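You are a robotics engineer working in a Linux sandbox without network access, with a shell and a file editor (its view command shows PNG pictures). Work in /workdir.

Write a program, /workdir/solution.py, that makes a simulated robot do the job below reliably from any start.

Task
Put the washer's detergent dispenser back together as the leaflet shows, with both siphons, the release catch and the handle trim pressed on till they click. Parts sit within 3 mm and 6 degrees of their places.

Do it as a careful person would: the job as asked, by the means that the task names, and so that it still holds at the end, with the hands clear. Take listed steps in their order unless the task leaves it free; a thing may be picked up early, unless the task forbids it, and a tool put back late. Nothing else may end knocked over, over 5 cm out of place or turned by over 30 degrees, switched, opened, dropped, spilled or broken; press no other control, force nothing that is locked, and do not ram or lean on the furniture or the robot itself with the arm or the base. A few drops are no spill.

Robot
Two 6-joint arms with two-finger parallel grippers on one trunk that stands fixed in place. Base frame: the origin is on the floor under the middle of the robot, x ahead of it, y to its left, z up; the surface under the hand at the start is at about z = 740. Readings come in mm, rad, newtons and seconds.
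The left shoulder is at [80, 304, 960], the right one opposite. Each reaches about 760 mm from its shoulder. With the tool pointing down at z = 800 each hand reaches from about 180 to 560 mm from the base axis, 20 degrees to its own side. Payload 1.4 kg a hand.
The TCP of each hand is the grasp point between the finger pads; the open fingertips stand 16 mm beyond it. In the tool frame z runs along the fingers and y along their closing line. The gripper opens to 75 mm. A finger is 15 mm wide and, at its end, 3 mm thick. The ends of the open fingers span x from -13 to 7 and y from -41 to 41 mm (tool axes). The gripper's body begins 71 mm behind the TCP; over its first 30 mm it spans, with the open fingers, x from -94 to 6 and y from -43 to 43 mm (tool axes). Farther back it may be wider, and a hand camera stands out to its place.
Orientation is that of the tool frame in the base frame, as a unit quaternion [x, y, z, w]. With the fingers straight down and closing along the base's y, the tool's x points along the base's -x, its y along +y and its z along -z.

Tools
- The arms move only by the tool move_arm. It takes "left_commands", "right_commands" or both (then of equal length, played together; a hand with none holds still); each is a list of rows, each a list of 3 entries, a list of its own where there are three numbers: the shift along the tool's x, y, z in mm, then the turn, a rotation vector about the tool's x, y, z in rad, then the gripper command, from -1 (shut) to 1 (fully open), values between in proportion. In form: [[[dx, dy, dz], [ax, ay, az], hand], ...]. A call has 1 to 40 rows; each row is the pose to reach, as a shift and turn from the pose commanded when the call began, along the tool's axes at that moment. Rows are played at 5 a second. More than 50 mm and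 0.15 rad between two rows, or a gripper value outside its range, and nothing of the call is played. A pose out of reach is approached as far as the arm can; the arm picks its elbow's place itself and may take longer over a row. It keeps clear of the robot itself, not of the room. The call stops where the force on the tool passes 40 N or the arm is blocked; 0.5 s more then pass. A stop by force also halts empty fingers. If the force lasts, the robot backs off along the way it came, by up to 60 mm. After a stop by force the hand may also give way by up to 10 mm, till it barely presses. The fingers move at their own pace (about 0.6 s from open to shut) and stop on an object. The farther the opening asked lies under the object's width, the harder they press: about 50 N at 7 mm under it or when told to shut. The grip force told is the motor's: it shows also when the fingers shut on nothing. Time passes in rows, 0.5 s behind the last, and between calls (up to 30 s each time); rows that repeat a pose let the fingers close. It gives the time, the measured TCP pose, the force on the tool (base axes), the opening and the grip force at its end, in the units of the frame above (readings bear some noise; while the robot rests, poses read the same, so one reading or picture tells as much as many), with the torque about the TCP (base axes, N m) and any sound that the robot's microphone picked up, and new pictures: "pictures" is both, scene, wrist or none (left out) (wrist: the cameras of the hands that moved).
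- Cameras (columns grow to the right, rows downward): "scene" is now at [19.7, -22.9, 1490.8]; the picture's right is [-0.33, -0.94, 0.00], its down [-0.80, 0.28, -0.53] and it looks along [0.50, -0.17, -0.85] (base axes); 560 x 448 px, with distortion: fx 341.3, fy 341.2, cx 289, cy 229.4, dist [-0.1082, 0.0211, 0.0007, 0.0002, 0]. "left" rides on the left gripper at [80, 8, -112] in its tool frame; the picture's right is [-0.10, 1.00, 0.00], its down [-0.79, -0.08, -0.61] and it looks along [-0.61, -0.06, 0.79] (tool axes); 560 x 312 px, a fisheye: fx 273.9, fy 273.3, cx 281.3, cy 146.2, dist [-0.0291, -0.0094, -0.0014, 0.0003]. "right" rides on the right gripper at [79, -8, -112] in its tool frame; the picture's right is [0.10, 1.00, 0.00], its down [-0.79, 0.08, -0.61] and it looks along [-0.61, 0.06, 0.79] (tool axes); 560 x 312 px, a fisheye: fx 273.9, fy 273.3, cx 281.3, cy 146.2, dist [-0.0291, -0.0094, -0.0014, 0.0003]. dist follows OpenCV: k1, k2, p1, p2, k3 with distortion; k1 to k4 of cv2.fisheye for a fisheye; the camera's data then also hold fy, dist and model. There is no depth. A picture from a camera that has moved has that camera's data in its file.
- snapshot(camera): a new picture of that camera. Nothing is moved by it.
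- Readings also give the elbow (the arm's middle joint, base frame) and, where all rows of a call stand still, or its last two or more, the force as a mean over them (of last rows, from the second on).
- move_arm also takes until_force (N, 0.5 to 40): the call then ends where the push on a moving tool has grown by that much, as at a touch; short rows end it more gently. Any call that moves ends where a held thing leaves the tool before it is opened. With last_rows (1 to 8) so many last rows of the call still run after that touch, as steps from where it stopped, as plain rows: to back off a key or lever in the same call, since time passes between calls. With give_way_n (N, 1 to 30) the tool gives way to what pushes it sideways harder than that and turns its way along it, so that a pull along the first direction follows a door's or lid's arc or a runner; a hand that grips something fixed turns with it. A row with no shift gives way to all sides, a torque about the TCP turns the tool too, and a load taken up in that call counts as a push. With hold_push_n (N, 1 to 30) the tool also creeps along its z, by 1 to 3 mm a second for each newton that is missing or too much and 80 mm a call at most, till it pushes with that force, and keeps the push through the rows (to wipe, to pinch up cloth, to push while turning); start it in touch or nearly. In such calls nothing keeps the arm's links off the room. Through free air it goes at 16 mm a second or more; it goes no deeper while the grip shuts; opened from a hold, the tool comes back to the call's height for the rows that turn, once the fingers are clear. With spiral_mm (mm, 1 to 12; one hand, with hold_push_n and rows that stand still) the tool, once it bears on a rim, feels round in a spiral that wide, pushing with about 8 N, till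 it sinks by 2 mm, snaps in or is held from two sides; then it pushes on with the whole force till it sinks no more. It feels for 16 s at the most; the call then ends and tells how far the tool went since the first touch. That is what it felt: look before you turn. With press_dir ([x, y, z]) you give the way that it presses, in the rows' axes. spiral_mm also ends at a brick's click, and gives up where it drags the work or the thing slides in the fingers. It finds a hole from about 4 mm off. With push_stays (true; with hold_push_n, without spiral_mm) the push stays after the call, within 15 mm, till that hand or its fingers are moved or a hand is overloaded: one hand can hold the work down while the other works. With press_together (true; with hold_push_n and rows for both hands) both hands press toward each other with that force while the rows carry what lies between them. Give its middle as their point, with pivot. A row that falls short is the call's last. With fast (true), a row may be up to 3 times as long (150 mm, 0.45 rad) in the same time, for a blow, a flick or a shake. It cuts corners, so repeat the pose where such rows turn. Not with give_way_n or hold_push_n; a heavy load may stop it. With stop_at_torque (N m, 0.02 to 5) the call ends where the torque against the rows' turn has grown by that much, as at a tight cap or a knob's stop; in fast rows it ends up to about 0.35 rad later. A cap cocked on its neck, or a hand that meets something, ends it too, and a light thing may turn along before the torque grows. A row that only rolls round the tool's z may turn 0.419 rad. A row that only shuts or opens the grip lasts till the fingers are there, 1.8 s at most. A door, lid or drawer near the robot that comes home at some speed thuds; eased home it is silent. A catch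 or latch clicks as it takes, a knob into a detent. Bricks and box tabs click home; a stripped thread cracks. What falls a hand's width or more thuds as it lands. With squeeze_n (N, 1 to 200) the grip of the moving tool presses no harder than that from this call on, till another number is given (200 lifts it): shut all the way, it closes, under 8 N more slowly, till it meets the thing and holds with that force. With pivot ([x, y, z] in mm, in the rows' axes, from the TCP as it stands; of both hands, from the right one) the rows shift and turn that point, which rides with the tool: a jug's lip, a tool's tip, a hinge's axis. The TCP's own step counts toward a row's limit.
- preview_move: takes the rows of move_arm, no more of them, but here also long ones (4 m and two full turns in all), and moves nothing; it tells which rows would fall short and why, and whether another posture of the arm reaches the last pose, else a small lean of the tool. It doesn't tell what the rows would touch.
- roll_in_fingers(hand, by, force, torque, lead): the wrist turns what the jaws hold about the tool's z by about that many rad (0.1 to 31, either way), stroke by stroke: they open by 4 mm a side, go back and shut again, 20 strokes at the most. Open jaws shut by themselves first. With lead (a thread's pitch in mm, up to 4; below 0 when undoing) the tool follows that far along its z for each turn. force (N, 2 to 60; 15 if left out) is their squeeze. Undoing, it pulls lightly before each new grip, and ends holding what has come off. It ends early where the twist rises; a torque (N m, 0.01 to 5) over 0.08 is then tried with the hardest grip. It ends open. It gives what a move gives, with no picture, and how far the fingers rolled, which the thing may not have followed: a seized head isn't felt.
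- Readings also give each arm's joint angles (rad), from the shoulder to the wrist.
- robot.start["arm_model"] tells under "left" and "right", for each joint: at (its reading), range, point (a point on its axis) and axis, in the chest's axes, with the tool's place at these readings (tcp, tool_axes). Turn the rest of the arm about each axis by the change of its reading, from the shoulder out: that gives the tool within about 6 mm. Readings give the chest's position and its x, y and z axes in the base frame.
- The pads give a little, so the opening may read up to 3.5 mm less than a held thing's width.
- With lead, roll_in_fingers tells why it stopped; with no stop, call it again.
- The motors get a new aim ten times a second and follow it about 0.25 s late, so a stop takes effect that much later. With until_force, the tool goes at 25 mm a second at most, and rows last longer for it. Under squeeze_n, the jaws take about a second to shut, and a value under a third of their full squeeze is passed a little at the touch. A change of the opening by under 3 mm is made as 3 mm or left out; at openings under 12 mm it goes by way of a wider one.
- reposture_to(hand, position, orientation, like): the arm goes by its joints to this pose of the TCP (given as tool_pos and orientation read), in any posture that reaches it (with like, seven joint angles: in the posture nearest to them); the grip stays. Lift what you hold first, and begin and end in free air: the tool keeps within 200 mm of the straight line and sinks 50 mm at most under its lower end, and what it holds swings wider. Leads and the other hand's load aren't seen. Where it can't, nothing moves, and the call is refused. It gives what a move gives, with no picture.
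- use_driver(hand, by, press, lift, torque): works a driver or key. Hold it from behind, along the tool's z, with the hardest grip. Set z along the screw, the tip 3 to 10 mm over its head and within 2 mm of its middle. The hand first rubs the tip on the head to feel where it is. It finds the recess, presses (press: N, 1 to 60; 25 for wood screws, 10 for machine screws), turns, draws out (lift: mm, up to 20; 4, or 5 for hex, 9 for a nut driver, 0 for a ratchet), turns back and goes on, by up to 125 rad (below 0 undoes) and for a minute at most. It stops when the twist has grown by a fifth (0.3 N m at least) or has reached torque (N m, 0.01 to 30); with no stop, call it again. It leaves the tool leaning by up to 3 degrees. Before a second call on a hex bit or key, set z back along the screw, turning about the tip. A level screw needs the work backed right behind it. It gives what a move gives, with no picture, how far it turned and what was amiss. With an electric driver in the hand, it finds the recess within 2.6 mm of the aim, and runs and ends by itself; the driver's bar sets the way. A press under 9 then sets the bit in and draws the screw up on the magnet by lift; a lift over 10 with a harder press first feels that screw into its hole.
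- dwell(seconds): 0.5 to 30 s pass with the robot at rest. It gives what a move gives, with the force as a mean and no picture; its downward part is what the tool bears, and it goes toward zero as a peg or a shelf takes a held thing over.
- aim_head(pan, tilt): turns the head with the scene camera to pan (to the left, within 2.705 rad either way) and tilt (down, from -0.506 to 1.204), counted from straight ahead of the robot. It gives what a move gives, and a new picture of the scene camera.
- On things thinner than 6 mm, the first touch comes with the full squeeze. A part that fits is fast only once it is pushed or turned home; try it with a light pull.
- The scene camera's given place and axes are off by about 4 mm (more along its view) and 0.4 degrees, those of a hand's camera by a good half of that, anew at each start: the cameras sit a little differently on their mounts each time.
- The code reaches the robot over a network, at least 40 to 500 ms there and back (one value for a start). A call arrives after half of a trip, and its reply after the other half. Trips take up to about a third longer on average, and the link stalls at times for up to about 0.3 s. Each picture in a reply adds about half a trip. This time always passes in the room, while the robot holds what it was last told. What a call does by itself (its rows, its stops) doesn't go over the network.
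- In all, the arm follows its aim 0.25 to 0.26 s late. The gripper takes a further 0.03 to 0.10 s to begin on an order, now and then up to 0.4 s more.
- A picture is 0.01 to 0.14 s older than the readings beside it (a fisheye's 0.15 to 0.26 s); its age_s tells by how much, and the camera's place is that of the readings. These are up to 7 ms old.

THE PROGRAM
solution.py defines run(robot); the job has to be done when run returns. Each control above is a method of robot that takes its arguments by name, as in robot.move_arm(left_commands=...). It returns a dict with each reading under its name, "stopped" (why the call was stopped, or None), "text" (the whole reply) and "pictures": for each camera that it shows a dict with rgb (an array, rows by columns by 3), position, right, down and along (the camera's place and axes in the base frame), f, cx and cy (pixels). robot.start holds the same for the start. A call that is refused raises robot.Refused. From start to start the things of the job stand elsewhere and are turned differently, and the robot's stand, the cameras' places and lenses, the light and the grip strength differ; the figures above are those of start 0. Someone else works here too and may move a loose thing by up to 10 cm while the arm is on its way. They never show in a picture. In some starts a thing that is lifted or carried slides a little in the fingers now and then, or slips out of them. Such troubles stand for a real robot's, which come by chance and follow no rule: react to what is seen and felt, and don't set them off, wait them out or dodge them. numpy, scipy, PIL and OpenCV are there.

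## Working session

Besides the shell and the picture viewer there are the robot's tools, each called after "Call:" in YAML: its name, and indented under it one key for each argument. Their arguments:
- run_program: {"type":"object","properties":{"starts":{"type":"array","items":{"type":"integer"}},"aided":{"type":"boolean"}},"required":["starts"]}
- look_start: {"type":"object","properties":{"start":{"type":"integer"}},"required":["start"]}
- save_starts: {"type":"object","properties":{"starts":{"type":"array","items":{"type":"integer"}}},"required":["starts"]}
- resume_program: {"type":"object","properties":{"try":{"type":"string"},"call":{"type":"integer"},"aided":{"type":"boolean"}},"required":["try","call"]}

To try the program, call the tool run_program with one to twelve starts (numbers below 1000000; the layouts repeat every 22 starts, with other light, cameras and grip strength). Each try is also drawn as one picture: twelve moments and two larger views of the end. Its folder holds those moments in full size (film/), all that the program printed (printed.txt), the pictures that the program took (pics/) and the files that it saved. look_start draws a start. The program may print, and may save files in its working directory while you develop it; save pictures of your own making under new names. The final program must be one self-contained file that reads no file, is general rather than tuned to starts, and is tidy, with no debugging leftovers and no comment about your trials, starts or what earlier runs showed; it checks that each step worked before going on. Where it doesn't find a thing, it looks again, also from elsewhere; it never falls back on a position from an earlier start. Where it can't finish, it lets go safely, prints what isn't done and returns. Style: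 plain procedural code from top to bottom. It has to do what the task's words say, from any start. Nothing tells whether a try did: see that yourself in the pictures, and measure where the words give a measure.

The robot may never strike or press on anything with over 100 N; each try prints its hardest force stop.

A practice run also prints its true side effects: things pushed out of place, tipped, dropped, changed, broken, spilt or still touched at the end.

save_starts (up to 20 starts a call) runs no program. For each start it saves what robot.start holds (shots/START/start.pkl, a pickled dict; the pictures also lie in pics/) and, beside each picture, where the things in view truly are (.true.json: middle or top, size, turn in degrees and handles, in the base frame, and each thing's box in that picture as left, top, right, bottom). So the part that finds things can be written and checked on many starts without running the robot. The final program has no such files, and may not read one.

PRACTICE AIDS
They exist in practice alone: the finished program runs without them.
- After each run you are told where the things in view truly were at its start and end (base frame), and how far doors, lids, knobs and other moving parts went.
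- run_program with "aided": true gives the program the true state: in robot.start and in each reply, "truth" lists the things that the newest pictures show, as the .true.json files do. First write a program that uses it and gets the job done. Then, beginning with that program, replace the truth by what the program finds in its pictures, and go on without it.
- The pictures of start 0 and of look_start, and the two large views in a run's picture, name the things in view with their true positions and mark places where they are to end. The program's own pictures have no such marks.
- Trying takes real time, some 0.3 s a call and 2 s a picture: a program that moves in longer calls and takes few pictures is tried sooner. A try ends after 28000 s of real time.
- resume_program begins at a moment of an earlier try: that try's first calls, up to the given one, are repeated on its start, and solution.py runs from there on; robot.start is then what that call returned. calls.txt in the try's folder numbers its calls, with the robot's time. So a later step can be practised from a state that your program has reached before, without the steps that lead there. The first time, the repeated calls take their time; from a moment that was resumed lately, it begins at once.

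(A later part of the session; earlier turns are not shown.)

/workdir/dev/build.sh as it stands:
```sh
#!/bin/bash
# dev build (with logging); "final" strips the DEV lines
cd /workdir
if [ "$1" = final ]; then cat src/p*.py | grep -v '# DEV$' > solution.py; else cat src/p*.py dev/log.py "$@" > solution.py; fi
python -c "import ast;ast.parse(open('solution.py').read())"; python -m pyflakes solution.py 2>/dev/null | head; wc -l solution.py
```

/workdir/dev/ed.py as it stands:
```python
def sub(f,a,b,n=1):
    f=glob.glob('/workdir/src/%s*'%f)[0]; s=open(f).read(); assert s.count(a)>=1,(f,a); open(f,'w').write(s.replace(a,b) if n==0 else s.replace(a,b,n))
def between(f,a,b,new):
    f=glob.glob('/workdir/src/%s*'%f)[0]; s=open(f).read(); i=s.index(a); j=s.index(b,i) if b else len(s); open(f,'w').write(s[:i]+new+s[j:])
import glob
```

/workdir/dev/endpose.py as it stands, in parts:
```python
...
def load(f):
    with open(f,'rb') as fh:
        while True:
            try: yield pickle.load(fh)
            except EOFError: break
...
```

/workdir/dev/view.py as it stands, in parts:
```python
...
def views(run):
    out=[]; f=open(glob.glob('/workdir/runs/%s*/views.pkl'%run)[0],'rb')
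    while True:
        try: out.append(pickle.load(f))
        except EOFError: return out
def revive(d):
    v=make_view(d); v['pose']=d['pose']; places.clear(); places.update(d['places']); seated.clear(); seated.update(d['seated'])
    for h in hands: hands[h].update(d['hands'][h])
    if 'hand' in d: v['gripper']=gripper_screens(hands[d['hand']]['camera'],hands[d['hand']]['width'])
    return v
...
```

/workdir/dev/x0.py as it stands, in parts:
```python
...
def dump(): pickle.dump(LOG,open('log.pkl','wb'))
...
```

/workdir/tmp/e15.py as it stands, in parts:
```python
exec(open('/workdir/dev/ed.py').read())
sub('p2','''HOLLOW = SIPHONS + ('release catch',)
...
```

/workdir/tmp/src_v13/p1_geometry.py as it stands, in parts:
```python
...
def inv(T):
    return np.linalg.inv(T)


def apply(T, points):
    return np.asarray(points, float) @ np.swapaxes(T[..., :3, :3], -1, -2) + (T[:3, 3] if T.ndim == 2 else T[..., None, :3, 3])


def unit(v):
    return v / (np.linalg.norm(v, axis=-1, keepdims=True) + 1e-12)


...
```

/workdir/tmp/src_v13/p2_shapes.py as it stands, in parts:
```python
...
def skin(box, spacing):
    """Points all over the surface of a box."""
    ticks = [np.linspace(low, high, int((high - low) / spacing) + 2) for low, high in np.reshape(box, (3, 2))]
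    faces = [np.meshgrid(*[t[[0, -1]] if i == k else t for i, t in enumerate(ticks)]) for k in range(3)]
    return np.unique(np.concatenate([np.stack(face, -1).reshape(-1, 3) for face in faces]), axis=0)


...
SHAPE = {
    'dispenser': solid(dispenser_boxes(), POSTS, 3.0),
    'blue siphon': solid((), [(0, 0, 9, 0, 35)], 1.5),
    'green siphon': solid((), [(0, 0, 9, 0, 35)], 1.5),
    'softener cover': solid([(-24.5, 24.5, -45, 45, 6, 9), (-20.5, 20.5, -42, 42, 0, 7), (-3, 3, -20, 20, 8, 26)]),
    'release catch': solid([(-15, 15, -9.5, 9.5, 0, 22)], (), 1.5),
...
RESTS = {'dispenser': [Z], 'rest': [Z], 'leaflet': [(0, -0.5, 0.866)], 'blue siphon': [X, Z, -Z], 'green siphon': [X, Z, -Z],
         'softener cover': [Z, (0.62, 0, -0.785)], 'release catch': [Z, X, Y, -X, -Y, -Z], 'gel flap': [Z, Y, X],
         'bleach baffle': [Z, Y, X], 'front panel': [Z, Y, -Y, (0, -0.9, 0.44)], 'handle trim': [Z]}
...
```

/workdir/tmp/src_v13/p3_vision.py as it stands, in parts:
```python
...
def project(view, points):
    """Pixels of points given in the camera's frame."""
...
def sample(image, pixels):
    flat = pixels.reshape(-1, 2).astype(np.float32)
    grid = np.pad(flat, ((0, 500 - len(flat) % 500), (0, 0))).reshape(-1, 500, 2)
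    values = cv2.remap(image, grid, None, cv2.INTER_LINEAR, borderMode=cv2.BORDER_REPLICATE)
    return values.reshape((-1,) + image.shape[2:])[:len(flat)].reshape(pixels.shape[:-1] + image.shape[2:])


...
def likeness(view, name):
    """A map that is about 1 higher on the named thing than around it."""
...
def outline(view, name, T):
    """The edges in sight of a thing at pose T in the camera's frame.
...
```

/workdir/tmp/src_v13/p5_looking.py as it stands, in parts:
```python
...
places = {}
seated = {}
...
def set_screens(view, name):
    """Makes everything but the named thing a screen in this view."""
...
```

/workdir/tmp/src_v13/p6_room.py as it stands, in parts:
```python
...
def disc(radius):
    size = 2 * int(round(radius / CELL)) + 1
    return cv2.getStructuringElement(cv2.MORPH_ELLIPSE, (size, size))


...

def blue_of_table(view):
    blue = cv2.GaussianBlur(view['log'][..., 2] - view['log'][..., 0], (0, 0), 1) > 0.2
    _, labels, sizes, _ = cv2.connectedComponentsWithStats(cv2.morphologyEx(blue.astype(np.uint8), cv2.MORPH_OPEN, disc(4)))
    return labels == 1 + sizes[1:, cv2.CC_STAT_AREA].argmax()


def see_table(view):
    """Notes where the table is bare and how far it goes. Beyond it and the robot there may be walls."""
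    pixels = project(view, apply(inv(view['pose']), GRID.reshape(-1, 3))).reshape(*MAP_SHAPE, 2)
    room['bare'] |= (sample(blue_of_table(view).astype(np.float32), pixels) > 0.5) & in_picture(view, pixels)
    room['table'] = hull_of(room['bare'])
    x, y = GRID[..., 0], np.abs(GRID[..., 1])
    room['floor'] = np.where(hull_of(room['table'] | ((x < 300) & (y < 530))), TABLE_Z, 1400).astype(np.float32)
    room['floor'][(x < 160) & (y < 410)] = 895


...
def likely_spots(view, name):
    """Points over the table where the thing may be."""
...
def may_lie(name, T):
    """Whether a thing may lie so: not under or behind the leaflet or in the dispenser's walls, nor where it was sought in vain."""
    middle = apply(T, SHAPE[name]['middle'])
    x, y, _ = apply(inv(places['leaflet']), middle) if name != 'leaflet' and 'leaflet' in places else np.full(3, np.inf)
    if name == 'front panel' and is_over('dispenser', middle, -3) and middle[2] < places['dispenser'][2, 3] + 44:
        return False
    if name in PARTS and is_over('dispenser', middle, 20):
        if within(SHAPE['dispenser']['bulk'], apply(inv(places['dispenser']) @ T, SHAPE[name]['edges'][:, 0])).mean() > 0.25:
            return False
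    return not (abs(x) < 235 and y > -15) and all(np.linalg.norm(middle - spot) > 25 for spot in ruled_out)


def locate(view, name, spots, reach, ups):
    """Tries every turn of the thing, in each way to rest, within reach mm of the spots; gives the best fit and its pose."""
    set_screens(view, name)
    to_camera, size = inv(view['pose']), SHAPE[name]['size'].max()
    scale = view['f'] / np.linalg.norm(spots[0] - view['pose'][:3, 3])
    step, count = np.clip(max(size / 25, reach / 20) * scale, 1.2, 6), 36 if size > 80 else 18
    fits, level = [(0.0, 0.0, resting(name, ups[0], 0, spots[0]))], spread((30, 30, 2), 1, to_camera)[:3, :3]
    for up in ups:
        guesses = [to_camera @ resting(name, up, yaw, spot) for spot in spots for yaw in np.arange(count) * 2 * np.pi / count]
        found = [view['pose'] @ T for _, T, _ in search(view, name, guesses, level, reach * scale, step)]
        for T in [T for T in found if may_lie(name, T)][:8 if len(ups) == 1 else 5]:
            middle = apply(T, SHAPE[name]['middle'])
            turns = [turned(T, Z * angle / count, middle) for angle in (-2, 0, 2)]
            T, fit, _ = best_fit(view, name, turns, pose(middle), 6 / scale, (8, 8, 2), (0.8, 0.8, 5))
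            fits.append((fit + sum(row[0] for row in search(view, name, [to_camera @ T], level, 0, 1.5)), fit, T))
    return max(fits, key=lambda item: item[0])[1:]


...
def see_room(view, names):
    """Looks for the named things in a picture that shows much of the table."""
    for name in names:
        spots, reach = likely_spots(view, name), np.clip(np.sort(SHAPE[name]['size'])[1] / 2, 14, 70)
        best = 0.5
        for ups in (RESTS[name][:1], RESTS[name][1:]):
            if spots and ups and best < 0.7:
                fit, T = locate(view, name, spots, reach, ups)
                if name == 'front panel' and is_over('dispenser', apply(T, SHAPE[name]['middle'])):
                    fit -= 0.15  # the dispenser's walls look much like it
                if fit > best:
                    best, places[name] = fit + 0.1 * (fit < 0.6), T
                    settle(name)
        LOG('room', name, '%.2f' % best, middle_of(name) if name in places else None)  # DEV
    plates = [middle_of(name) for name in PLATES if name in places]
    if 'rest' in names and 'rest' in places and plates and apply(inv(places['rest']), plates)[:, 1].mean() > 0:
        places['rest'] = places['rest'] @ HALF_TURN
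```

```bash
cd /workdir; python dev/sum.py 062 | cut -c1-220; grep -n -E "plan|SEATED|LOST|PUT BACK|room|inspect|mouth|shut|lifted|CRASH|Not fit|work pose|STOP|>>" runs/062_start454/printed.txt | cut -c1-170 | sed -n 12,130p
```

```text
442 L2 bls:1@10 grs:1@12 soc:1 rec:3@16 gef:1 blb:1 frp:1 slid hat:4@11 All parts are fitted. t=882
443 L3 bls:1@14 grs:1@16 soc:5 rec:2@19 gef:1 blb:1 frp:1 slid slid hat:1@14 All parts are fitted. t=990
445 L5 bls:1@15 grs:1@16 soc:1 rec:6@15 gef:1 blb:1 frp:1 slid hat:1@11 All parts are fitted. t=919
446 L6 STOP bls:1@17 grs:1@14 soc:1 rec:2@16 gef:1 blb:1 frp:1 hat:1@16 All parts are fitted. t=1119
447 L7 bls:1@17 grs:1@11 soc:1 SQ rec:2@18 gef:1 blb:1 frp:1 hat:3@15 All parts are fitted. t=1154
450 L10 bls:1@16 grs:1@19 slid soc:4 rec:1@19 gef:1 blb:1 frp:1 hat:2@16 All parts are fitted. t=1046
453 L13 STOP bls:1@13 grs:1@16 soc:3 rec:1@18 gef:1 blb:1 frp:1 hat:1@19 All parts are fitted. t=1004
454 L14 tight tight slid slid bls:1@14 grs:1@12 tight tight tight tight tight tight tight tight tight tight tight tight tight tight tight tight tight tight DRAG tight tight tight tight soc:1 tight tight tight tight tight
455 L15 STOP LOST bls:1@15 slid grs:1@18 soc:4 rec:1@18 gef:1 blb:1 frp:1 hat:2@20 All parts are fitted. t=998
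457 L17 bls:1@16 grs:1@18 soc:2 rec:2@17 gef:1 NOMOVE blb:1 slid frp:1 hat:1@14 All parts are fitted. t=1213
459 L19 bls:1@19 slid grs:1@13 soc:3 rec:1@18 gef:1 blb:1 frp:1 STOP BACK(30) slid BACK(30) slid slid hat:3@18 All parts are fitted. t=1596
460 L20 slid bls:1@16 grs:1@18 soc:2 rec:4@18 gef:1 blb:1 frp:1 hat:2@15 All parts are fitted. t=1048
12:#0 room bleach baffle 0.50 None
13:#1 room bleach baffle 0.50 None
14:#2 room bleach baffle 0.50 None
15:#3 room bleach baffle 0.50 None
16:#4 room bleach baffle 0.67 [ 397.9 -417.   772.5]
17:#5 work pose: stay 152.8 move 37.7 there 34.7
26:#12 inspect green siphon right 0.92 [334.2 -97.7 748.6] [ 1. -0. -0.]
27:#13 mouth green siphon 0.0 0.27
28:plan green siphon 5.7 right w18+24 lean 0->0 skew 0 roll 20->-8 m 0.94 0.92 to [ 400. -171.] up [1. 0. 0.] yaw 119 gap 24
35:#19   shut 17.1 [ 0.9 -0.  -0.5][-0.   0.3  0. ]
36:  lifted 0.99 17.1 [ 0.8 -0.5 -0.5][0.1 0.3 0.3]
39:#22 work pose: stay 151.3 move 40.1 there 38.5
54:#34   shut 6.0 [-0.1 -0.  -1.3][-0.   0.1 -0. ]
55:  lifted 0.95 6.0 [ 0.1 -1.8 -1.7][0.1 0.1 0.4]
59:inspect dispenser right 0.98 [396.   -2.1 772.5] [-0. -0.  1.]
60:#38 work pose: stay 38.6 move 40.0 there 38.6
61:inspect blue siphon right 0.87 [550.4 -13.8 748.7] [ 1.  0. -0.]
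62:#39 mouth blue siphon 0.0 1.62
63:plan blue siphon 7.6 right w18+24 lean 30->30 skew 0 roll 7->108 m 0.51 0.16 to [ 475. -208.] up [1. 0. 0.] yaw 180 gap 24
69:#44   shut 16.8 [-1.3 -0.  -0.9][-0.  -0.2 -0. ]
72:  lifted 0.71 16.8 [-2.4 -0.3 -1.3][ 0.1 -0.3 -0.1]
75:#47 inspect blue siphon right 0.88 [ 475.8 -228.   748.9] [1. 0. 0.]
76:#48 mouth blue siphon 35.0 0.23
77:plan blue siphon 4.5 right w18+24 lean 49->-39 skew 0 roll -101->76 m 0.29 0.72 to [ 475. -225.] up [0. 0. 1.] yaw 0 gap 24
83:#53   shut 16.8 [-1.2  0.  -0.1][ 0.  -0.4  0. ]
85:  lifted 0.74 16.8 [-1.3 -0.2 -0.2][ 0.  -0.4  0. ]
88:#56 inspect blue siphon right 0.95 [ 471.1 -223.5  757.3] [ 0. -0.  1.]
89:#57 mouth blue siphon 35.0 0.10
90:plan blue siphon 1.3 right w18+24 lean 0->0 skew 0 roll -67->34 m 0.71 0.65 to SEAT up [-0.  0.  1.] yaw 179 gap 9
95:#61   shut 16.8 [-0.4 -0.  -0.4][-0.  0.  0.]
96:  lifted 0.96 16.8 [-0.6 -0.3 -0.7][ 0.2 -0.   0. ]
111:   >> heard: snap [ 1.2 -0.1 14.5] t=562
114:#70 SEATED blue siphon clicked True t=568
115:inspect green siphon right 0.78 [ 383.9 -184.2  749. ] [ 1.  0. -0.]
116:#71 mouth green siphon 0.0 0.18
117:plan green siphon 4.5 right w18+24 lean 49->-39 skew 0 roll -10->82 m 0.25 0.63 to [ 340. -180.] up [0. 0. 1.] yaw 0 gap 24
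124:#76   shut 17.1 [ 0.7 -0.  -0.7][-0.   0.1 -0. ]
125:  lifted 0.98 17.1 [ 0.4  0.1 -1.5][-0.   0.1  0. ]
128:#79 inspect green siphon right 0.91 [ 340.  -181.2  757.3] [-0. -0.  1.]
129:#80 mouth green siphon 35.0 0.15
130:plan green siphon 1.3 right w18+24 lean 10->11 skew 0 roll 31->38 m 0.87 1.03 to SEAT up [ 0. -0.  1.] yaw -179 gap 9
136:#85   shut 16.8 [ 0.5 -0.  -0.8][-0.   0.2 -0. ]
137:  lifted 0.92 16.8 [ 0.4 -0.2 -0.7][ 0.1  0.3 -0. ]
149:   >> heard: snap [-1.  -1.8 11.7] t=703
152:#93 SEATED green siphon clicked True t=708
154:inspect softener cover left 0.92 [656.4  12.2 751.8] [-0. -0.  1.]
155:#94 plan softener cover 3.8 left w6+24 lean 50->50 skew 0 roll -8->17 m 0.38 0.22 to [ 475. -225.] up [0. 0. 1.] yaw 149 gap 24
157:#95 inspect softener cover left 0.81 [724.7   9.3 752.3] [-0.  0.  1.]
158:#96 inspect softener cover left 0.82 [724.1   9.8 751.9] [-0. -0.  1.]
159:#97 inspect front panel left 0.59 [546.  485.1 753.4] [-0. -1.  0.]
160:#98 inspect front panel left 0.52 [574.1 473.8 781.6] [0. 0. 1.]
162:room front panel 0.77 [545.4 477.6 760.5]
164:inspect front panel left 0.53 [542.9 444.7 760.6] [-0. -1.  0.]
165:#101 inspect front panel left 0.56 [542.4 480.8 760.5] [-0. -1.  0.]
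167:room front panel 0.74 [765.6 223.3 754.5]
169:inspect front panel left 0.39 [767.6 241.8 754.5] [-0. -1. -0.]
170:#104 inspect front panel left 0.63 [721.1 218.  758.6] [ 0.  -0.9  0.4]
171:#105 inspect front panel left 0.40 [775.5 233.6 753.6] [-0. -1.  0.]
172:#106 inspect front panel left 0.45 [777.1 255.3 758. ] [ 0.  -0.9  0.4]
174:room front panel 0.66 [495.4 524.5 782.5]
176:inspect front panel left 0.48 [490.4 523.6 780.2] [-0. -0.  1.]
177:#109 inspect front panel left 0.66 [492.1 519.  778.9] [-0. -0.  1.]
178:#110 plan rake softener cover 17.8 left w16+24 lean 10->10 skew 0 roll 18->-25 m 0.21 0.84 to [244. -45.] up [0. 0. 1.] yaw 0 gap 24 (array([20,  0, 60]), None)
180:#111 inspect softener cover left 0.55 [732.4   9.2 753.2] [ 0. -0.  1.]
181:#112 inspect softener cover left 0.82 [731.7   7.  753.5] [-0.  0.  1.]
182:#113 inspect front panel left 0.56 [533.  484.6 760.5] [ 0. -1.  0.]
183:#114 inspect front panel left 0.61 [488.5 518.  781.6] [ 0. -0.  1.]
185:room front panel 0.76 [545.4 477.6 760.5]
187:inspect front panel left 0.51 [539.7 457.4 759.4] [-0. -1. -0.]
188:#117 inspect front panel left 0.56 [539.4 457.  759.7] [-0. -1. -0.]
190:room front panel 0.75 [765.7 223.3 754.5]
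192:inspect front panel left 0.41 [778.4 214.8 754.4] [-0. -1. -0.]
193:#120 inspect front panel left 0.69 [778.2 233.4 776.4] [-0.  0.  1.]
194:#121 inspect front panel left 0.40 [655.1  31.7 757.4] [ 0.  1. -0.]
195:#122 inspect front panel left 0.46 [650.5  20.7 757.3] [-0.  1.  0.]
197:room front panel 0.68 [495.9 523.9 782.5]
199:inspect front panel left 0.62 [489.3 520.2 783.2] [ 0. -0.  1.]
200:#125 inspect front panel left 0.35 [507.1 526.2 789.8] [ 0. -0.  1.]
202:room front panel 0.69 [362.7 815.6 776.5]
204:inspect front panel left 0.26 [406.2 807.2 754.6] [-0. -1.  0.]
206:inspect front panel left 0.41 [362.9 820.3 777.5] [ 0. -0.  1.]
208:room front panel 0.69 [847.3 150.6 776.5]
210:inspect front panel left 0.49 [852.5 140.7 777.1] [ 0. -0.  1.]
211:#131 inspect front panel left 0.46 [850.  140.8 777.3] [-0. -0.  1.]
212:#132 plan drag softener cover 12.3 60 ('left', np.float64(55.60725490002221), (array([ 0.4,  1.4,  0.8, -0. ,  1.8,  1.6]), np.float64(0.22518184011650874)), array([-
216:inspect softener cover right 0.71 [653.  -31.4 751.8] [-0. -0.  1.]
217:#138 inspect softener cover right 0.82 [655.7 -29.9 752.7] [0. 0. 1.]
218:#139 plan softener cover 3.8 left w6+24 lean 50->50 skew 0 roll -4->17 m 0.21 0.22 to [ 475. -225.] up [0. 0. 1.] yaw -30 gap 24
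224:#142   shut 5.1 [1.4 0.  0. ][ 0.   0.4 -0. ]
226:  lifted 0.89 5.1 [ 1.4 -0.2 -0.2][ 0.2  0.4 -0.1]
231:inspect softener cover right 0.98 [ 470.6 -228.   753.5] [0. 0. 1.]
232:#146 plan softener cover 0.1 right w6+24 lean 0->2 skew 0 roll 36->-48 m 0.68 0.65 to SEAT up [0. 0. 1.] yaw 89 gap 9
238:#151   shut 5.1 [-0.6 -0.  -1. ][-0.  -0.4  0. ]
239:  lifted 0.93 5.1 [-0.7 -0.2 -1.3][ 0.1 -0.3 -0.1]
248:#158 SEATED softener cover clicked False t=1408
249:inspect release catch right 0.98 [716.2 -90.7 750.5] [-0.  0.  1.]
250:#159 mouth release catch 22.0 0.24
253:inspect front panel left 0.43 [849.4 141.1 777. ] [ 0. -0.  1.]
254:#160 inspect front panel left 0.59 [771.8 222.8 755.8] [-0. -1.  0.]
256:room front panel 0.75 [545.4 477.8 760.5]
258:inspect front panel left 0.51 [551.3 508.4 760.5] [-0. -1.  0.]
259:#163 inspect front panel left 0.49 [544.1 450.7 760.9] [ 0. -1.  0.]
261:room front panel 0.72 [765.6 223.2 754.5]
263:inspect front panel left 0.35 [766.2 240.8 755.1] [-0. -1. -0.]
264:#166 inspect front panel left 0.54 [772.6 228.5 778.8] [0. 0. 1.]
266:room front panel 0.68 [495.7 524.1 782.5]
268:inspect front panel left 0.61 [490.6 520.6 779.2] [-0. -0.  1.]
269:#169 inspect front panel left 0.44 [507.7 501.7 759.7] [-0. -1. -0.]
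271:room front panel 0.69 [361.  815.5 776.5]
273:inspect front panel left 0.23 [388.3 806.5 754.6] [-0. -1. -0.]
275:inspect front panel left 0.45 [362.2 820.3 777.6] [-0. -0.  1.]
277:room front panel 0.69 [881.6 150.9 776.5]
279:inspect front panel left 0.51 [796.  264.2 758.4] [-0.  -0.9  0.4]
280:#175 inspect front panel left 0.49 [922.1 141.3 777.6] [-0. -0.  1.]
281:#176 plan drag release catch 7.8 60 ('right', np.float64(55.60725490002221), (array([0.3, 1.4, 0.9, 0. , 1.7, 1.6]), np.float64(0.3032118689280918)), array([-45. , -7
285:#178 #179 #180 #181 inspect release catch right 1.00 [721.5 -85.  750.5] [0. 0. 1.]
286:#182 mouth release catch 22.0 0.08
287:inspect release catch right 0.99 [718.3 -87.6 750.5] [ 0. -0.  1.]
288:#183 mouth release catch 22.0 0.14
```

```bash
cd /workdir && sed -n 1,26p runs/062_start454/printed.txt | cut -c1-200; python - <<'EOF'
import cv2,glob,numpy as np
fs=sorted(glob.glob('/workdir/runs/062_start454/pics/*scene*.png'))[:3]; print(fs)
ims=[cv2.imread(f) for f in fs]; cv2.imwrite('/workdir/tmp/v.png',np.hstack(ims))
EOF
```

```text
room leaflet 0.65 [398.6 382.6 869.6]
room dispenser 0.67 [544.3 247.  765. ]
room front panel 0.77 [549.3 481.6 754.5]
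room rest 0.96 [533.2 513.4 750. ]
room gel flap 0.89 [526.9 575.5 778.5]
room bleach baffle 0.50 None
room softener cover 0.99 [658.1  12.2 753. ]
room release catch 1.00 [715.7 -86.3 751. ]
room blue siphon 0.88 [551.7 -11.9 749. ]
room green siphon 0.89 [338.5 -99.7 749. ]
room handle trim 0.64 [860.8 531.2 747. ]
#0 room bleach baffle 0.50 None
#1 room bleach baffle 0.50 None
#2 room bleach baffle 0.50 None
#3 room bleach baffle 0.50 None
#4 room bleach baffle 0.67 [ 397.9 -417.   772.5]
#5 work pose: stay 152.8 move 37.7 there 34.7
left w4+24 lean 0->0 skew 0 roll 6->-47 m 0.27 0.55 to [400.   0.] up [0. 0. 1.] yaw -90 gap 24
calib right dispenser 0 [544.3 247.  740. ] [0. 0. 0. 0. 0. 0.] [0. 0. 0.]
#6 calib right dispenser 1 [542.6 246.8 743.9] [-0.2 -1.4 -1.3 -4.9 -0.2 -1.1] [-31.2   1.5  -8.8]
#7 calib right dispenser 2 [539.9 247.9 742.1] [-0.1 -1.1 -1.1 -5.4 -0.5 -1. ] [-31.2   0.3  -6.3]
#8 calib right dispenser 2 [539.9 247.9 742.1] [-0.1 -1.1 -1.1 -5.4 -0.5 -1. ] [-31.2   0.3  -6.3]
#9 calib right dispenser 3 [540.8 244.8 743.9] [ 0.3 -0.8 -0.8 -5.9  0.3 -0.7] [-31.6  -0.5  -3.2]
#10 calib right dispenser 3 [540.8 244.8 743.9] [ 0.3 -0.8 -0.8 -5.9  0.3 -0.7] [-31.6  -0.5  -3.2]
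#11 calib right dispenser 3 [540.8 244.8 743.9] [ 0.3 -0.8 -0.8 -5.9  0.3 -0.7] [-31.6  -0.5  -3.2]
#12 inspect green siphon right 0.92 [334.2 -97.7 748.6] [ 1. -0. -0.]
['/workdir/runs/062_start454/pics/000_scene.png', '/workdir/runs/062_start454/pics/004_scene.png', '/workdir/runs/062_start454/pics/005_scene.png']
```

View /workdir/tmp/v.png

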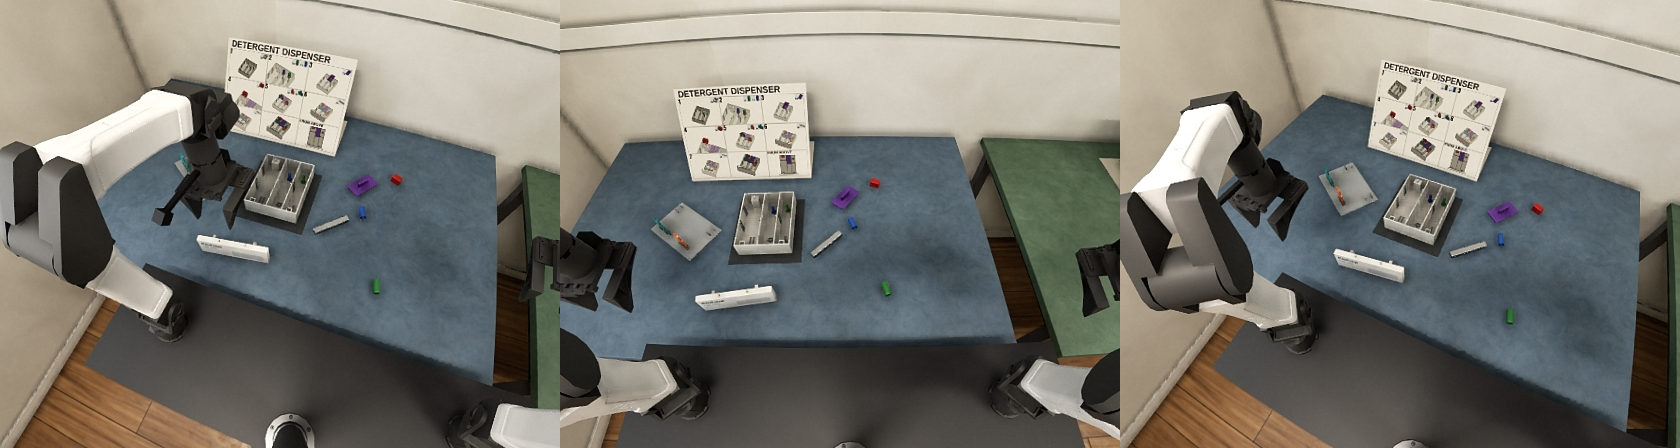

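```bash
cd /workdir && python - <<'EOF'
import glob,re,numpy as np,collections
vals=collections.defaultdict(list)
for f in sorted(glob.glob('runs/0[3456]*_start*/printed.txt')):
    if f[5:8] not in('032','034','038','039','046','052','058','059','062'): continue
    txt=open(f).read().split('work pose')[0]
    for m in re.finditer(r'room (\w+(?: [a-z]+)?) ([\d.]+) (.*)',txt): vals[m[1]].append((float(m[2]),f[14:17],m[3]))
for n,v in vals.items():
    v.sort(); print(n,len(v),'median %.2f'%v[len(v)//2][0],[(a,b) for a,b,c in v[:9]])
print(np.array([[float(x) for x in c.strip('[]').split()] for a,b,c in vals['leaflet'] if c!='None'])[:,:2].round(-1)[:100].tolist())
EOF
ls shots | wc -l; grep -n -i -A6 "leaflet" src/p2_shapes.py | cut -c1-200; grep -n -i "leaflet" src/p3*.py; sed -n 30,62p src/p3_vision.py; sed -n 100,165p src/p3_vision.py
```

```text
leaflet 106 median 0.90 [(0.63, '432'), (0.65, '454'), (0.68, '363'), (0.69, '395'), (0.71, '269'), (0.71, '272'), (0.71, '284'), (0.71, '334'), (0.71, '335')]
dispenser 106 median 0.71 [(0.6, '278'), (0.61, '406'), (0.62, '447'), (0.62, '457'), (0.62, '460'), (0.63, '291'), (0.63, '435'), (0.64, '295'), (0.64, '317')]
front panel 106 median 0.96 [(0.65, '320'), (0.74, '430'), (0.77, '454'), (0.78, '298'), (0.81, '343'), (0.83, '277'), (0.84, '391'), (0.85, '369'), (0.86, '407')]
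rest 106 median 0.97 [(0.86, '439'), (0.87, '395'), (0.89, '329'), (0.89, '430'), (0.91, '298'), (0.92, '371'), (0.92, '393'), (0.92, '459'), (0.93, '305')]
gel flap 107 median 0.89 [(0.5, '439'), (0.64, '395'), (0.66, '439'), (0.67, '329'), (0.71, '393'), (0.73, '410'), (0.77, '320'), (0.78, '430'), (0.79, '315')]
bleach baffle 111 median 0.86 [(0.5, '454'), (0.5, '454'), (0.5, '454'), (0.5, '454'), (0.5, '454'), (0.67, '454'), (0.75, '338'), (0.76, '336'), (0.77, '302')]
softener cover 106 median 0.98 [(0.65, '282'), (0.65, '326'), (0.68, '370'), (0.68, '392'), (0.68, '436'), (0.69, '414'), (0.81, '371'), (0.88, '266'), (0.89, '332')]
release catch 106 median 1.00 [(0.87, '430'), (0.9, '320'), (0.92, '298'), (0.92, '364'), (0.93, '368'), (0.93, '398'), (0.95, '419'), (0.96, '385'), (0.96, '407')]
blue siphon 106 median 0.92 [(0.64, '368'), (0.66, '329'), (0.71, '315'), (0.77, '282'), (0.78, '289'), (0.78, '364'), (0.78, '393'), (0.79, '414'), (0.8, '302')]
green siphon 106 median 0.93 [(0.64, '396'), (0.76, '266'), (0.78, '363'), (0.78, '426'), (0.78, '459'), (0.8, '343'), (0.81, '319'), (0.82, '442'), (0.83, '388')]
handle trim 106 median 1.00 [(0.64, '454'), (0.81, '298'), (0.93, '338'), (0.94, '457'), (0.96, '332'), (0.96, '369'), (0.97, '391'), (0.97, '413'), (0.98, '281')]
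[[830.0, 340.0], [400.0, 380.0], [840.0, 130.0], [880.0, 340.0], [820.0, 50.0], [820.0, -0.0], [830.0, 10.0], [860.0, -20.0], [840.0, 50.0], [830.0, 0.0], [840.0, 0.0], [830.0, 50.0], [910.0, 160.0], [920.0, 160.0], [830.0, -0.0], [880.0, -110.0], [890.0, -100.0], [840.0, 210.0], [890.0, 350.0], [890.0, -110.0], [910.0, 170.0], [870.0, -20.0], [830.0, -10.0], [920.0, 160.0], [850.0, 10.0], [900.0, 160.0], [850.0, 0.0], [820.0, 60.0], [840.0, 0.0], [840.0, -0.0], [850.0, -60.0], [820.0, 330.0], [830.0, 50.0], [850.0, 10.0], [820.0, -10.0], [860.0, -10.0], [880.0, 340.0], [860.0, -70.0], [850.0, -20.0], [820.0, 220.0], [850.0, 130.0], [860.0, -10.0], [810.0, 340.0], [850.0, 10.0], [840.0, 130.0], [850.0, 140.0], [820.0, 210.0], [830.0, 210.0], [870.0, -100.0], [870.0, -100.0], [840.0, -0.0], [800.0, 90.0], [840.0, 130.0], [800.0, 380.0], [860.0, -50.0], [800.0, 90.0], [830.0, -10.0], [820.0, 340.0], [820.0, 330.0], [840.0, 340.0], [850.0, 10.0], [880.0, -230.0], [830.0, 210.0], [720.0, -410.0], [790.0, 370.0], [840.0, -0.0], [790.0, 370.0], [790.0, 370.0], [810.0, -90.0], [880.0, -230.0], [900.0, -230.0], [800.0, 100.0], [890.0, -230.0], [870.0, -230.0], [800.0, 100.0], [800.0, 120.0], [800.0, 120.0], [890.0, -240.0], [800.0, 110.0], [900.0, -240.0], [810.0, -90.0], [690.0, -390.0], [810.0, 120.0], [700.0, -410.0], [890.0, -230.0], [700.0, -410.0], [700.0, -390.0], [800.0, -260.0], [750.0, -270.0], [690.0, -390.0], [810.0, 120.0], [720.0, -400.0], [800.0, 100.0], [720.0, -400.0], [810.0, -250.0], [750.0, -270.0], [730.0, -410.0], [820.0, -90.0], [710.0, -400.0], [730.0, -400.0]]
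24
101:    'leaflet': solid([(-210, 210, 0, 4, 0, 297)], (), 8.0),
102-    'fingers': open_fingers(),
103-}
104-# The ways a thing can rest: the direction in its own frame that then points up, first as it is usually found.
105:RESTS = {'dispenser': [Z], 'rest': [Z], 'leaflet': [(0, -0.5, 0.866)], 'blue siphon': [X, Z, -Z], 'green siphon': [X, Z, -Z],
106-         'softener cover': [Z, (0.62, 0, -0.785)], 'release catch': [Z, X, Y, -X, -Y, -Z], 'gel flap': [Z, Y, X],
107-         'bleach baffle': [Z, Y, X], 'front panel': [Z, Y, -Y, (0, -0.9, 0.44)], 'handle trim': [Z]}
108-SIPHONS, PLATES = ('blue siphon', 'green siphon'), ('gel flap', 'bleach baffle')
109-ROUNDING = {'release catch': 1.5, 'blue siphon': 1.5, 'green siphon': 1.5, 'gel flap': 3.0, 'bleach baffle': 3.0}
110-HUES = {'blue siphon': (95, 155), 'gel flap': (160, 197), 'green siphon': (198, 250), 'bleach baffle': (270, 328),
111-        'release catch': (335, 385), 'softener cover': (35, 88)}
--
113:# The parts in the leaflet's order: their seat in the dispenser, how far above it they meet their guide,
114-# and how far off in x and y they still slip into that guide.
115-PARTS = {
116-    'blue siphon': ((11, 52, 7.5), 27.5, (1.1, 1.1)),
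117-    'green siphon': ((55.25, 56, 7.5), 27.5, (1.1, 1.1)),
118-    'softener cover': ((11, 49, 44), 6, (1.3, 1.5)),
119-    'release catch': ((-44.25, 81.3, 40), 9, (1.0, 1.0)),


def sample(image, pixels):
    flat = pixels.reshape(-1, 2).astype(np.float32)
    grid = np.pad(flat, ((0, 500 - len(flat) % 500), (0, 0))).reshape(-1, 500, 2)
    values = cv2.remap(image, grid, None, cv2.INTER_LINEAR, borderMode=cv2.BORDER_REPLICATE)
    return values.reshape((-1,) + image.shape[2:])[:len(flat)].reshape(pixels.shape[:-1] + image.shape[2:])


def in_picture(view, pixels, border=4):
    rows, columns = view['rgb'].shape[:2]
    fits = (pixels > border).all(-1) & (pixels[..., 0] < columns - 1 - border) & (pixels[..., 1] < rows - 1 - border)
    if view['model'] == 'fisheye':
        fits &= np.linalg.norm(pixels - (view['cx'], view['cy']), axis=-1) < 265
    return fits


def make_view(picture):
    """A picture with its camera's pose and its colours balanced on the grey gripper or on the white things."""
    view = dict(picture, maps={}, screens=[])
    axes = np.array([picture['right'], picture['down'], picture['along']]).T
    view['pose'] = pose(picture['position'], Rotation.from_matrix(axes).as_matrix())
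    view['colour'] = rgb = picture['rgb'].astype(np.float32)
    if picture['model'] == 'fisheye':
        neutral = rgb[-40:-10, 220:340].reshape(-1, 3).mean(0)
    else:
        pixels = rgb.reshape(-1, 3)
        pixels = pixels[pixels.max(1) < 252]
        neutral = np.median(pixels[pixels.sum(1) >= np.percentile(pixels.sum(1), 85)], 0)
    view['log'] = np.log(cv2.GaussianBlur(rgb, (0, 0), 0.5) * (neutral.mean() / neutral).astype(np.float32) + 8)
    return view


            t = -start / np.where(np.abs(rate) < 1e-9, 1e-9, rate)
            enter, leave = np.where(rate < 0, t, 0).max(1), np.where(rate >= 0, t, 1).min(1)
            hidden |= np.maximum(enter, 0) < np.minimum(leave, 1)
    return hidden


def outline(view, name, T):
    """The edges in sight of a thing at pose T in the camera's frame.

    Gives their points (the thing's frame), pixels, normals in the picture, whether the thing's likeness
    falls off along that normal, and the share of its edges that is in sight.
    """
    shape, eye = SHAPE[name], inv(T)[:3, 3]
    edges = [shape['edges']]
    for x, y, radius, low, high in shape['cylinders']:
        toward = np.array([eye[0] - x, eye[1] - y, 0])
        spread = np.arccos(min(1, radius / np.linalg.norm(toward)))
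        for sign in (-1, 1):
            out = turn(Z * sign * spread) @ unit(toward)
            edges.append([[out * radius + (x, y, z), Z, unit(toward), 2 * out - unit(toward)]
                          for z in np.arange(low + 2, high - 1.9, shape['spacing'] * 0.7)])
    point, along, a, b = np.concatenate(edges).transpose(1, 0, 2)
    sight = unit(eye - point)
    face_a, face_b = np.sum(sight * a, 1), np.sum(sight * b, 1)
    keep = (np.maximum(face_a, face_b) > 0.12) & ~ray_hits(shape['opaque'], point, eye - point, 1)
    out = a + b
    if name == 'dispenser':
        out = np.where(a[:, 2:] > 0.5, b, a)
        keep &= (np.maximum(a[:, 2], b[:, 2]) > 0.5) & (point[:, 2] > 38)
        border = np.ones(len(point), bool)
    else:
        border = (face_a * face_b <= 0) & ~ray_hits(shape['opaque'], point + out * 0.8, -sight, 1e3)
        if name == 'handle trim':
            top = np.where(a[:, 2] > 0.5, face_a, np.where(b[:, 2] > 0.5, face_b, -1)) > 0.12
            out, border, keep = np.where(a[:, 2:] > 0.5, b, a), top, keep & top
    if name in ROUNDING:
        square = np.abs(np.sum(a * b, 1)) < 0.01
        rounded = np.abs(along[:, 1]) > 0.5 if name in PLATES else square & (np.minimum(a[:, 2], b[:, 2]) > -0.5)
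        bulge = unit(np.abs(face_b)[:, None] * a + np.abs(face_a)[:, None] * b) - a - b
        point, keep = point + ROUNDING[name] * bulge * rounded[:, None], keep & (border | ~rounded)
    point, along, out, border = point[keep], along[keep], out[keep], border[keep]
    seen = apply(T, point)
    pixel = project(view, seen)
    tangent = project(view, apply(T, point + along * 0.1)) - pixel
    normal = unit(tangent[:, ::-1] * (-1, 1))
    normal *= np.where(np.sum((project(view, apply(T, point + out * 0.1)) - pixel) * normal, 1) < 0, -1, 1)[:, None]
    clear = in_picture(view, pixel) & ~screened(view, T, seen)
    return point[clear], pixel[clear], normal[clear], border[clear], clear.sum() / max(len(clear), 1)


def either_way(view, name):
    """Whether the thing may be lighter or darker than what is behind it, as the white panel is from close by."""
    return name == 'front panel' and view['model'] == 'fisheye'


def contrast(view, name, pixel, normal, shifts, blur):
    """How well an outline parts the thing's likeness from its surroundings, for each shift in the picture."""
    key = (name, blur)
    if key not in view['maps']:
        view['maps'][key] = cv2.GaussianBlur(likeness(view, name), (0, 0), blur)
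    image, at, gap = view['maps'][key], pixel + shifts[:, None], normal * (0.7 + blur)
    drop = (sample(image, at - gap) - sample(image, at + gap)) / 0.6
    return np.clip(np.maximum(drop, -1.5 * drop) if either_way(view, name) else drop, -0.5, 1).mean(1)


def search(view, name, guesses, stiffness, reach, step=2.0):
```

```bash
cd /workdir && cat > tmp/s1.py <<'EOF'
import sys; A=sys.argv; __name__='x'; exec(open('/workdir/dev/view.py').read())
out={}
for f in sorted(glob.glob('/workdir/runs/0[3456]*_start*/views.pkl')):
    run=f.split('/')[-2]
    if run[:3] not in('032','034','038','039','046','052','058','059','062'): continue
    d=pickle.load(open(f,'rb'))
    if d['tag']=='survey': out[run]={k:d[k] for k in d if k not in('room','doubt')}
pickle.dump(out,open('/workdir/tmp/surveys.pkl','wb')); print(len(out))
EOF
python tmp/s1.py; cat > tmp/s2.py <<'EOF'
import sys,time; A=sys.argv; __name__='x'; exec(open('/workdir/dev/view.py').read())
S=pickle.load(open('/workdir/tmp/surveys.pkl','rb')); ims=[]
for run in A[1:]:
    d=[v for k,v in S.items() if k.endswith(run)][0]; v=revive(d); keep=dict(places); places.clear(); see_table(v)
    spots=likely_spots(v,'leaflet'); print(run,len(spots),np.array(spots)[:,:2].round().tolist())
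    im=v['rgb'][...,::-1].copy(); set_screens(v,'leaflet')
    for u in outline(v,'leaflet',inv(v['pose'])@keep['leaflet'])[1].astype(int): cv2.circle(im,tuple(map(int,u)),1,(0,0,255),-1)
    for u in project(v,apply(inv(v['pose']),np.array(spots))).astype(int): cv2.circle(im,tuple(map(int,u)),3,(0,255,0),-1)
    lk=likeness(v,'leaflet'); lk=np.clip((lk-lk.max())*60+255,0,255).astype(np.uint8)
    ims.append(np.vstack([im[40:360],cv2.cvtColor(lk,cv2.COLOR_GRAY2BGR)[40:360]]))
cv2.imwrite('/workdir/tmp/v.png',np.hstack(ims))
EOF
python tmp/s2.py 454 432 363
```

```text
106
454 19 [[705.0, 399.0], [451.0, 226.0], [451.0, 416.0], [709.0, 240.0], [716.0, 149.0], [536.0, 199.0], [271.0, 211.0], [258.0, 288.0], [638.0, 303.0], [406.0, 154.0], [782.0, 337.0], [745.0, 507.0], [386.0, 268.0], [445.0, 498.0], [526.0, 294.0], [614.0, 440.0], [363.0, 387.0], [454.0, 335.0], [406.0, 56.0]]
432 16 [[712.0, 398.0], [458.0, 222.0], [713.0, 235.0], [454.0, 414.0], [721.0, 133.0], [275.0, 213.0], [554.0, 192.0], [263.0, 287.0], [408.0, 142.0], [621.0, 295.0], [774.0, 520.0], [816.0, 339.0], [389.0, 271.0], [624.0, 457.0], [451.0, 507.0], [412.0, 52.0]]
363 15 [[733.0, 205.0], [692.0, 47.0], [519.0, 71.0], [767.0, -41.0], [472.0, 306.0], [812.0, 122.0], [307.0, 220.0], [298.0, 297.0], [577.0, -6.0], [794.0, 315.0], [624.0, 127.0], [476.0, 218.0], [458.0, -3.0], [643.0, 272.0], [405.0, 357.0]]
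```

View /workdir/tmp/v.png

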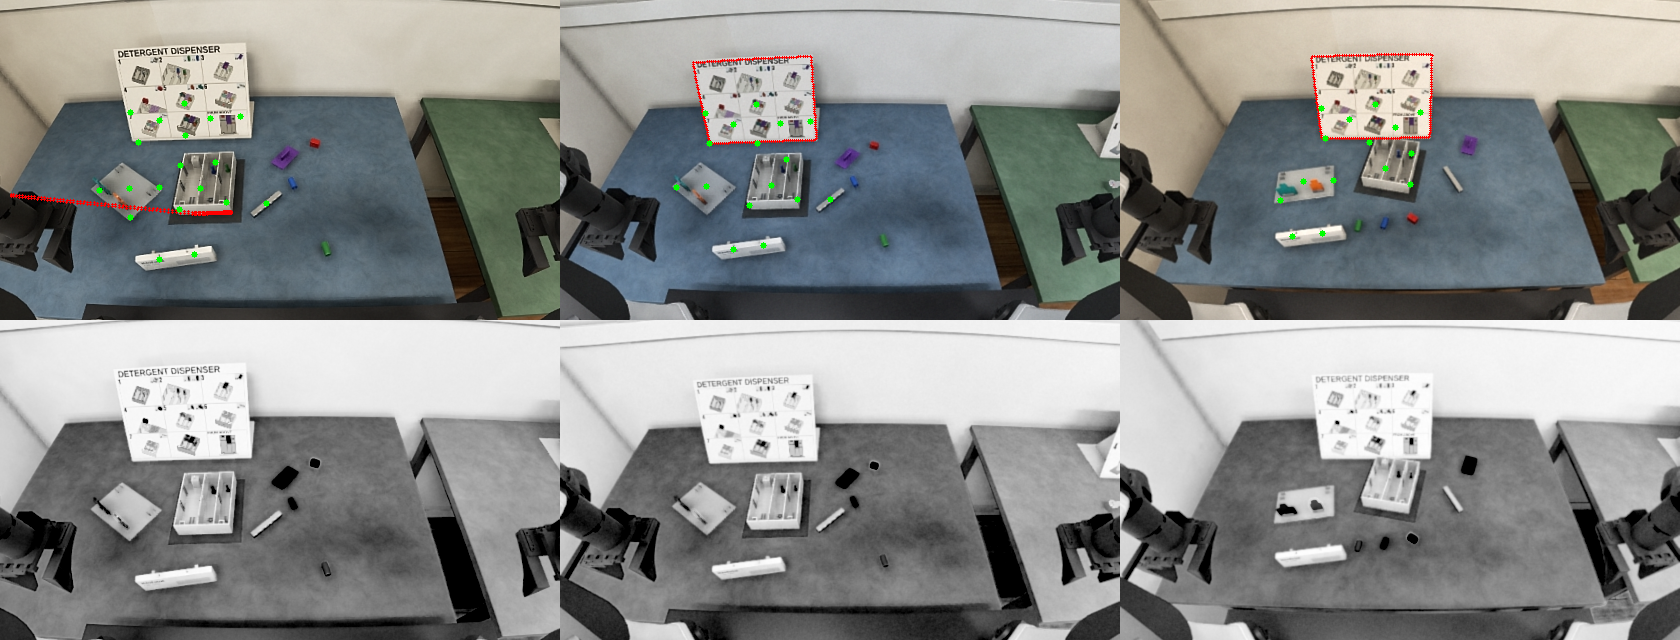

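```bash
cd /workdir && cat > tmp/e16.py <<'EOF'
exec(open('/workdir/dev/ed.py').read())
between('p6','def blue_of_table(view):','def see_table','''def blue_of_table(view):
    if 'table' not in view['maps']:
        blue = cv2.GaussianBlur(view['log'][..., 2] - view['log'][..., 0], (0, 0), 1) > 0.2
        _, labels, sizes, _ = cv2.connectedComponentsWithStats(cv2.morphologyEx(blue.astype(np.uint8), cv2.MORPH_OPEN, disc(4)))
        view['maps']['table'] = labels == 1 + sizes[1:, cv2.CC_STAT_AREA].argmax()
    return view['maps']['table']


''')
sub('p6','''def locate(view, name, spots, reach, ups):''','''def may_be_leaflet(view, T):
    """Whether the leaflet at this pose would show its face, with none of the table's blue in it."""
    seen = inv(view['pose']) @ T
    face = apply(seen, skin((-180, 180, 0, 0, 20, 270), 40))
    return seen[:3, 1] @ unit(face.mean(0)) > 0.5 and sample(blue_of_table(view).astype(np.float32), project(view, face)).mean() < 0.15


def locate(view, name, spots, reach, ups):''')
sub('p6','''        for T in [T for T in found if may_lie(name, T)][:8 if len(ups) == 1 else 5]:''','''        found = [T for T in found if (may_be_leaflet(view, T) if name == 'leaflet' else may_lie(name, T))]
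        for T in found[:8 if len(ups) == 1 else 5]:''')
sub('p6','''apply(inv(places['leaflet']), middle) if name != 'leaflet' and 'leaflet' in places else''','''apply(inv(places['leaflet']), middle) if 'leaflet' in places else''')
sub('p6','''        best = 0.5
''','''        best = 0.3 if name == 'leaflet' else 0.5  # the leaflet hardly stands out against a wall
''')
EOF
python tmp/e16.py && dev/build.sh && cat > tmp/s3.py <<'EOF'
import sys,time; A=sys.argv; __name__='x'; exec(open('/workdir/dev/view.py').read())
S=pickle.load(open('/workdir/tmp/surveys.pkl','rb')); part=int(A[1])
for run,d in list(S.items())[part::2]:
    v=revive(d); keep=dict(places); places.clear(); seated.clear(); see_table(v); t=time.time()
    fit,T=locate(v,'leaflet',likely_spots(v,'leaflet'),70,RESTS['leaflet']); m=apply(T,SHAPE['leaflet']['middle']); seen=inv(v['pose'])@T
    face=apply(seen,skin((-180,180,0,0,20,270),40))
    print(run[-3:],'L%d'%(int(run[-3:])%22),'%.2f'%fit,m[:2].round(),'moved %.0f'%np.linalg.norm(m-apply(keep['leaflet'],SHAPE['leaflet']['middle'])),'facing %.2f'%(seen[:3,1]@unit(face.mean(0))),'blue %.2f'%sample(blue_of_table(v).astype(np.float32),project(v,face)).mean(),'%.1fs'%(time.time()-t),flush=True)
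EOF
(python tmp/s3.py 0 > tmp/s3_0.txt 2>&1 & python tmp/s3.py 1 > tmp/s3_1.txt 2>&1 & wait); cat tmp/s3_?.txt | sort -k3 | head -12; echo; cat tmp/s3_?.txt | awk '{for(i=1;i<=NF;i++){if($i=="moved"&&$(i+1)>8)print; if($i=="facing"&&$(i+1)<0.8)print; if($i=="blue"&&$(i+1)>0.02)print}}'; cat tmp/s3_?.txt | wc -l
```

```text
2381 solution.py
432 L14 0.63 [826. 338.] moved 2 facing 0.95 blue 0.00 1.1s
454 L14 0.64 [818. 342.] moved 421 facing 0.95 blue 0.00 1.2s
395 L21 0.69 [879. 335.] moved 0 facing 0.96 blue 0.00 1.1s
363 L11 0.70 [847. 131.] moved 4 facing 0.98 blue 0.00 1.1s
427 L9 0.71 [ 880. -113.] moved 2 facing 0.98 blue 0.00 1.3s
269 L5 0.71 [821.  52.] moved 1 facing 0.99 blue 0.00 1.1s
350 L20 0.71 [826.   3.] moved 0 facing 0.99 blue 0.00 1.1s
284 L20 0.71 [829.   9.] moved 3 facing 0.99 blue 0.00 1.4s
426 L8 0.71 [830.  -1.] moved 2 facing 0.98 blue 0.00 1.3s
379 L5 0.71 [831.  48.] moved 1 facing 0.99 blue 0.00 1.3s
335 L5 0.71 [835.  54.] moved 3 facing 0.99 blue 0.00 1.2s
377 L3 0.71 [840.   5.] moved 1 facing 0.99 blue 0.00 1.3s

454 L14 0.64 [818. 342.] moved 421 facing 0.95 blue 0.00 1.2s
106
```

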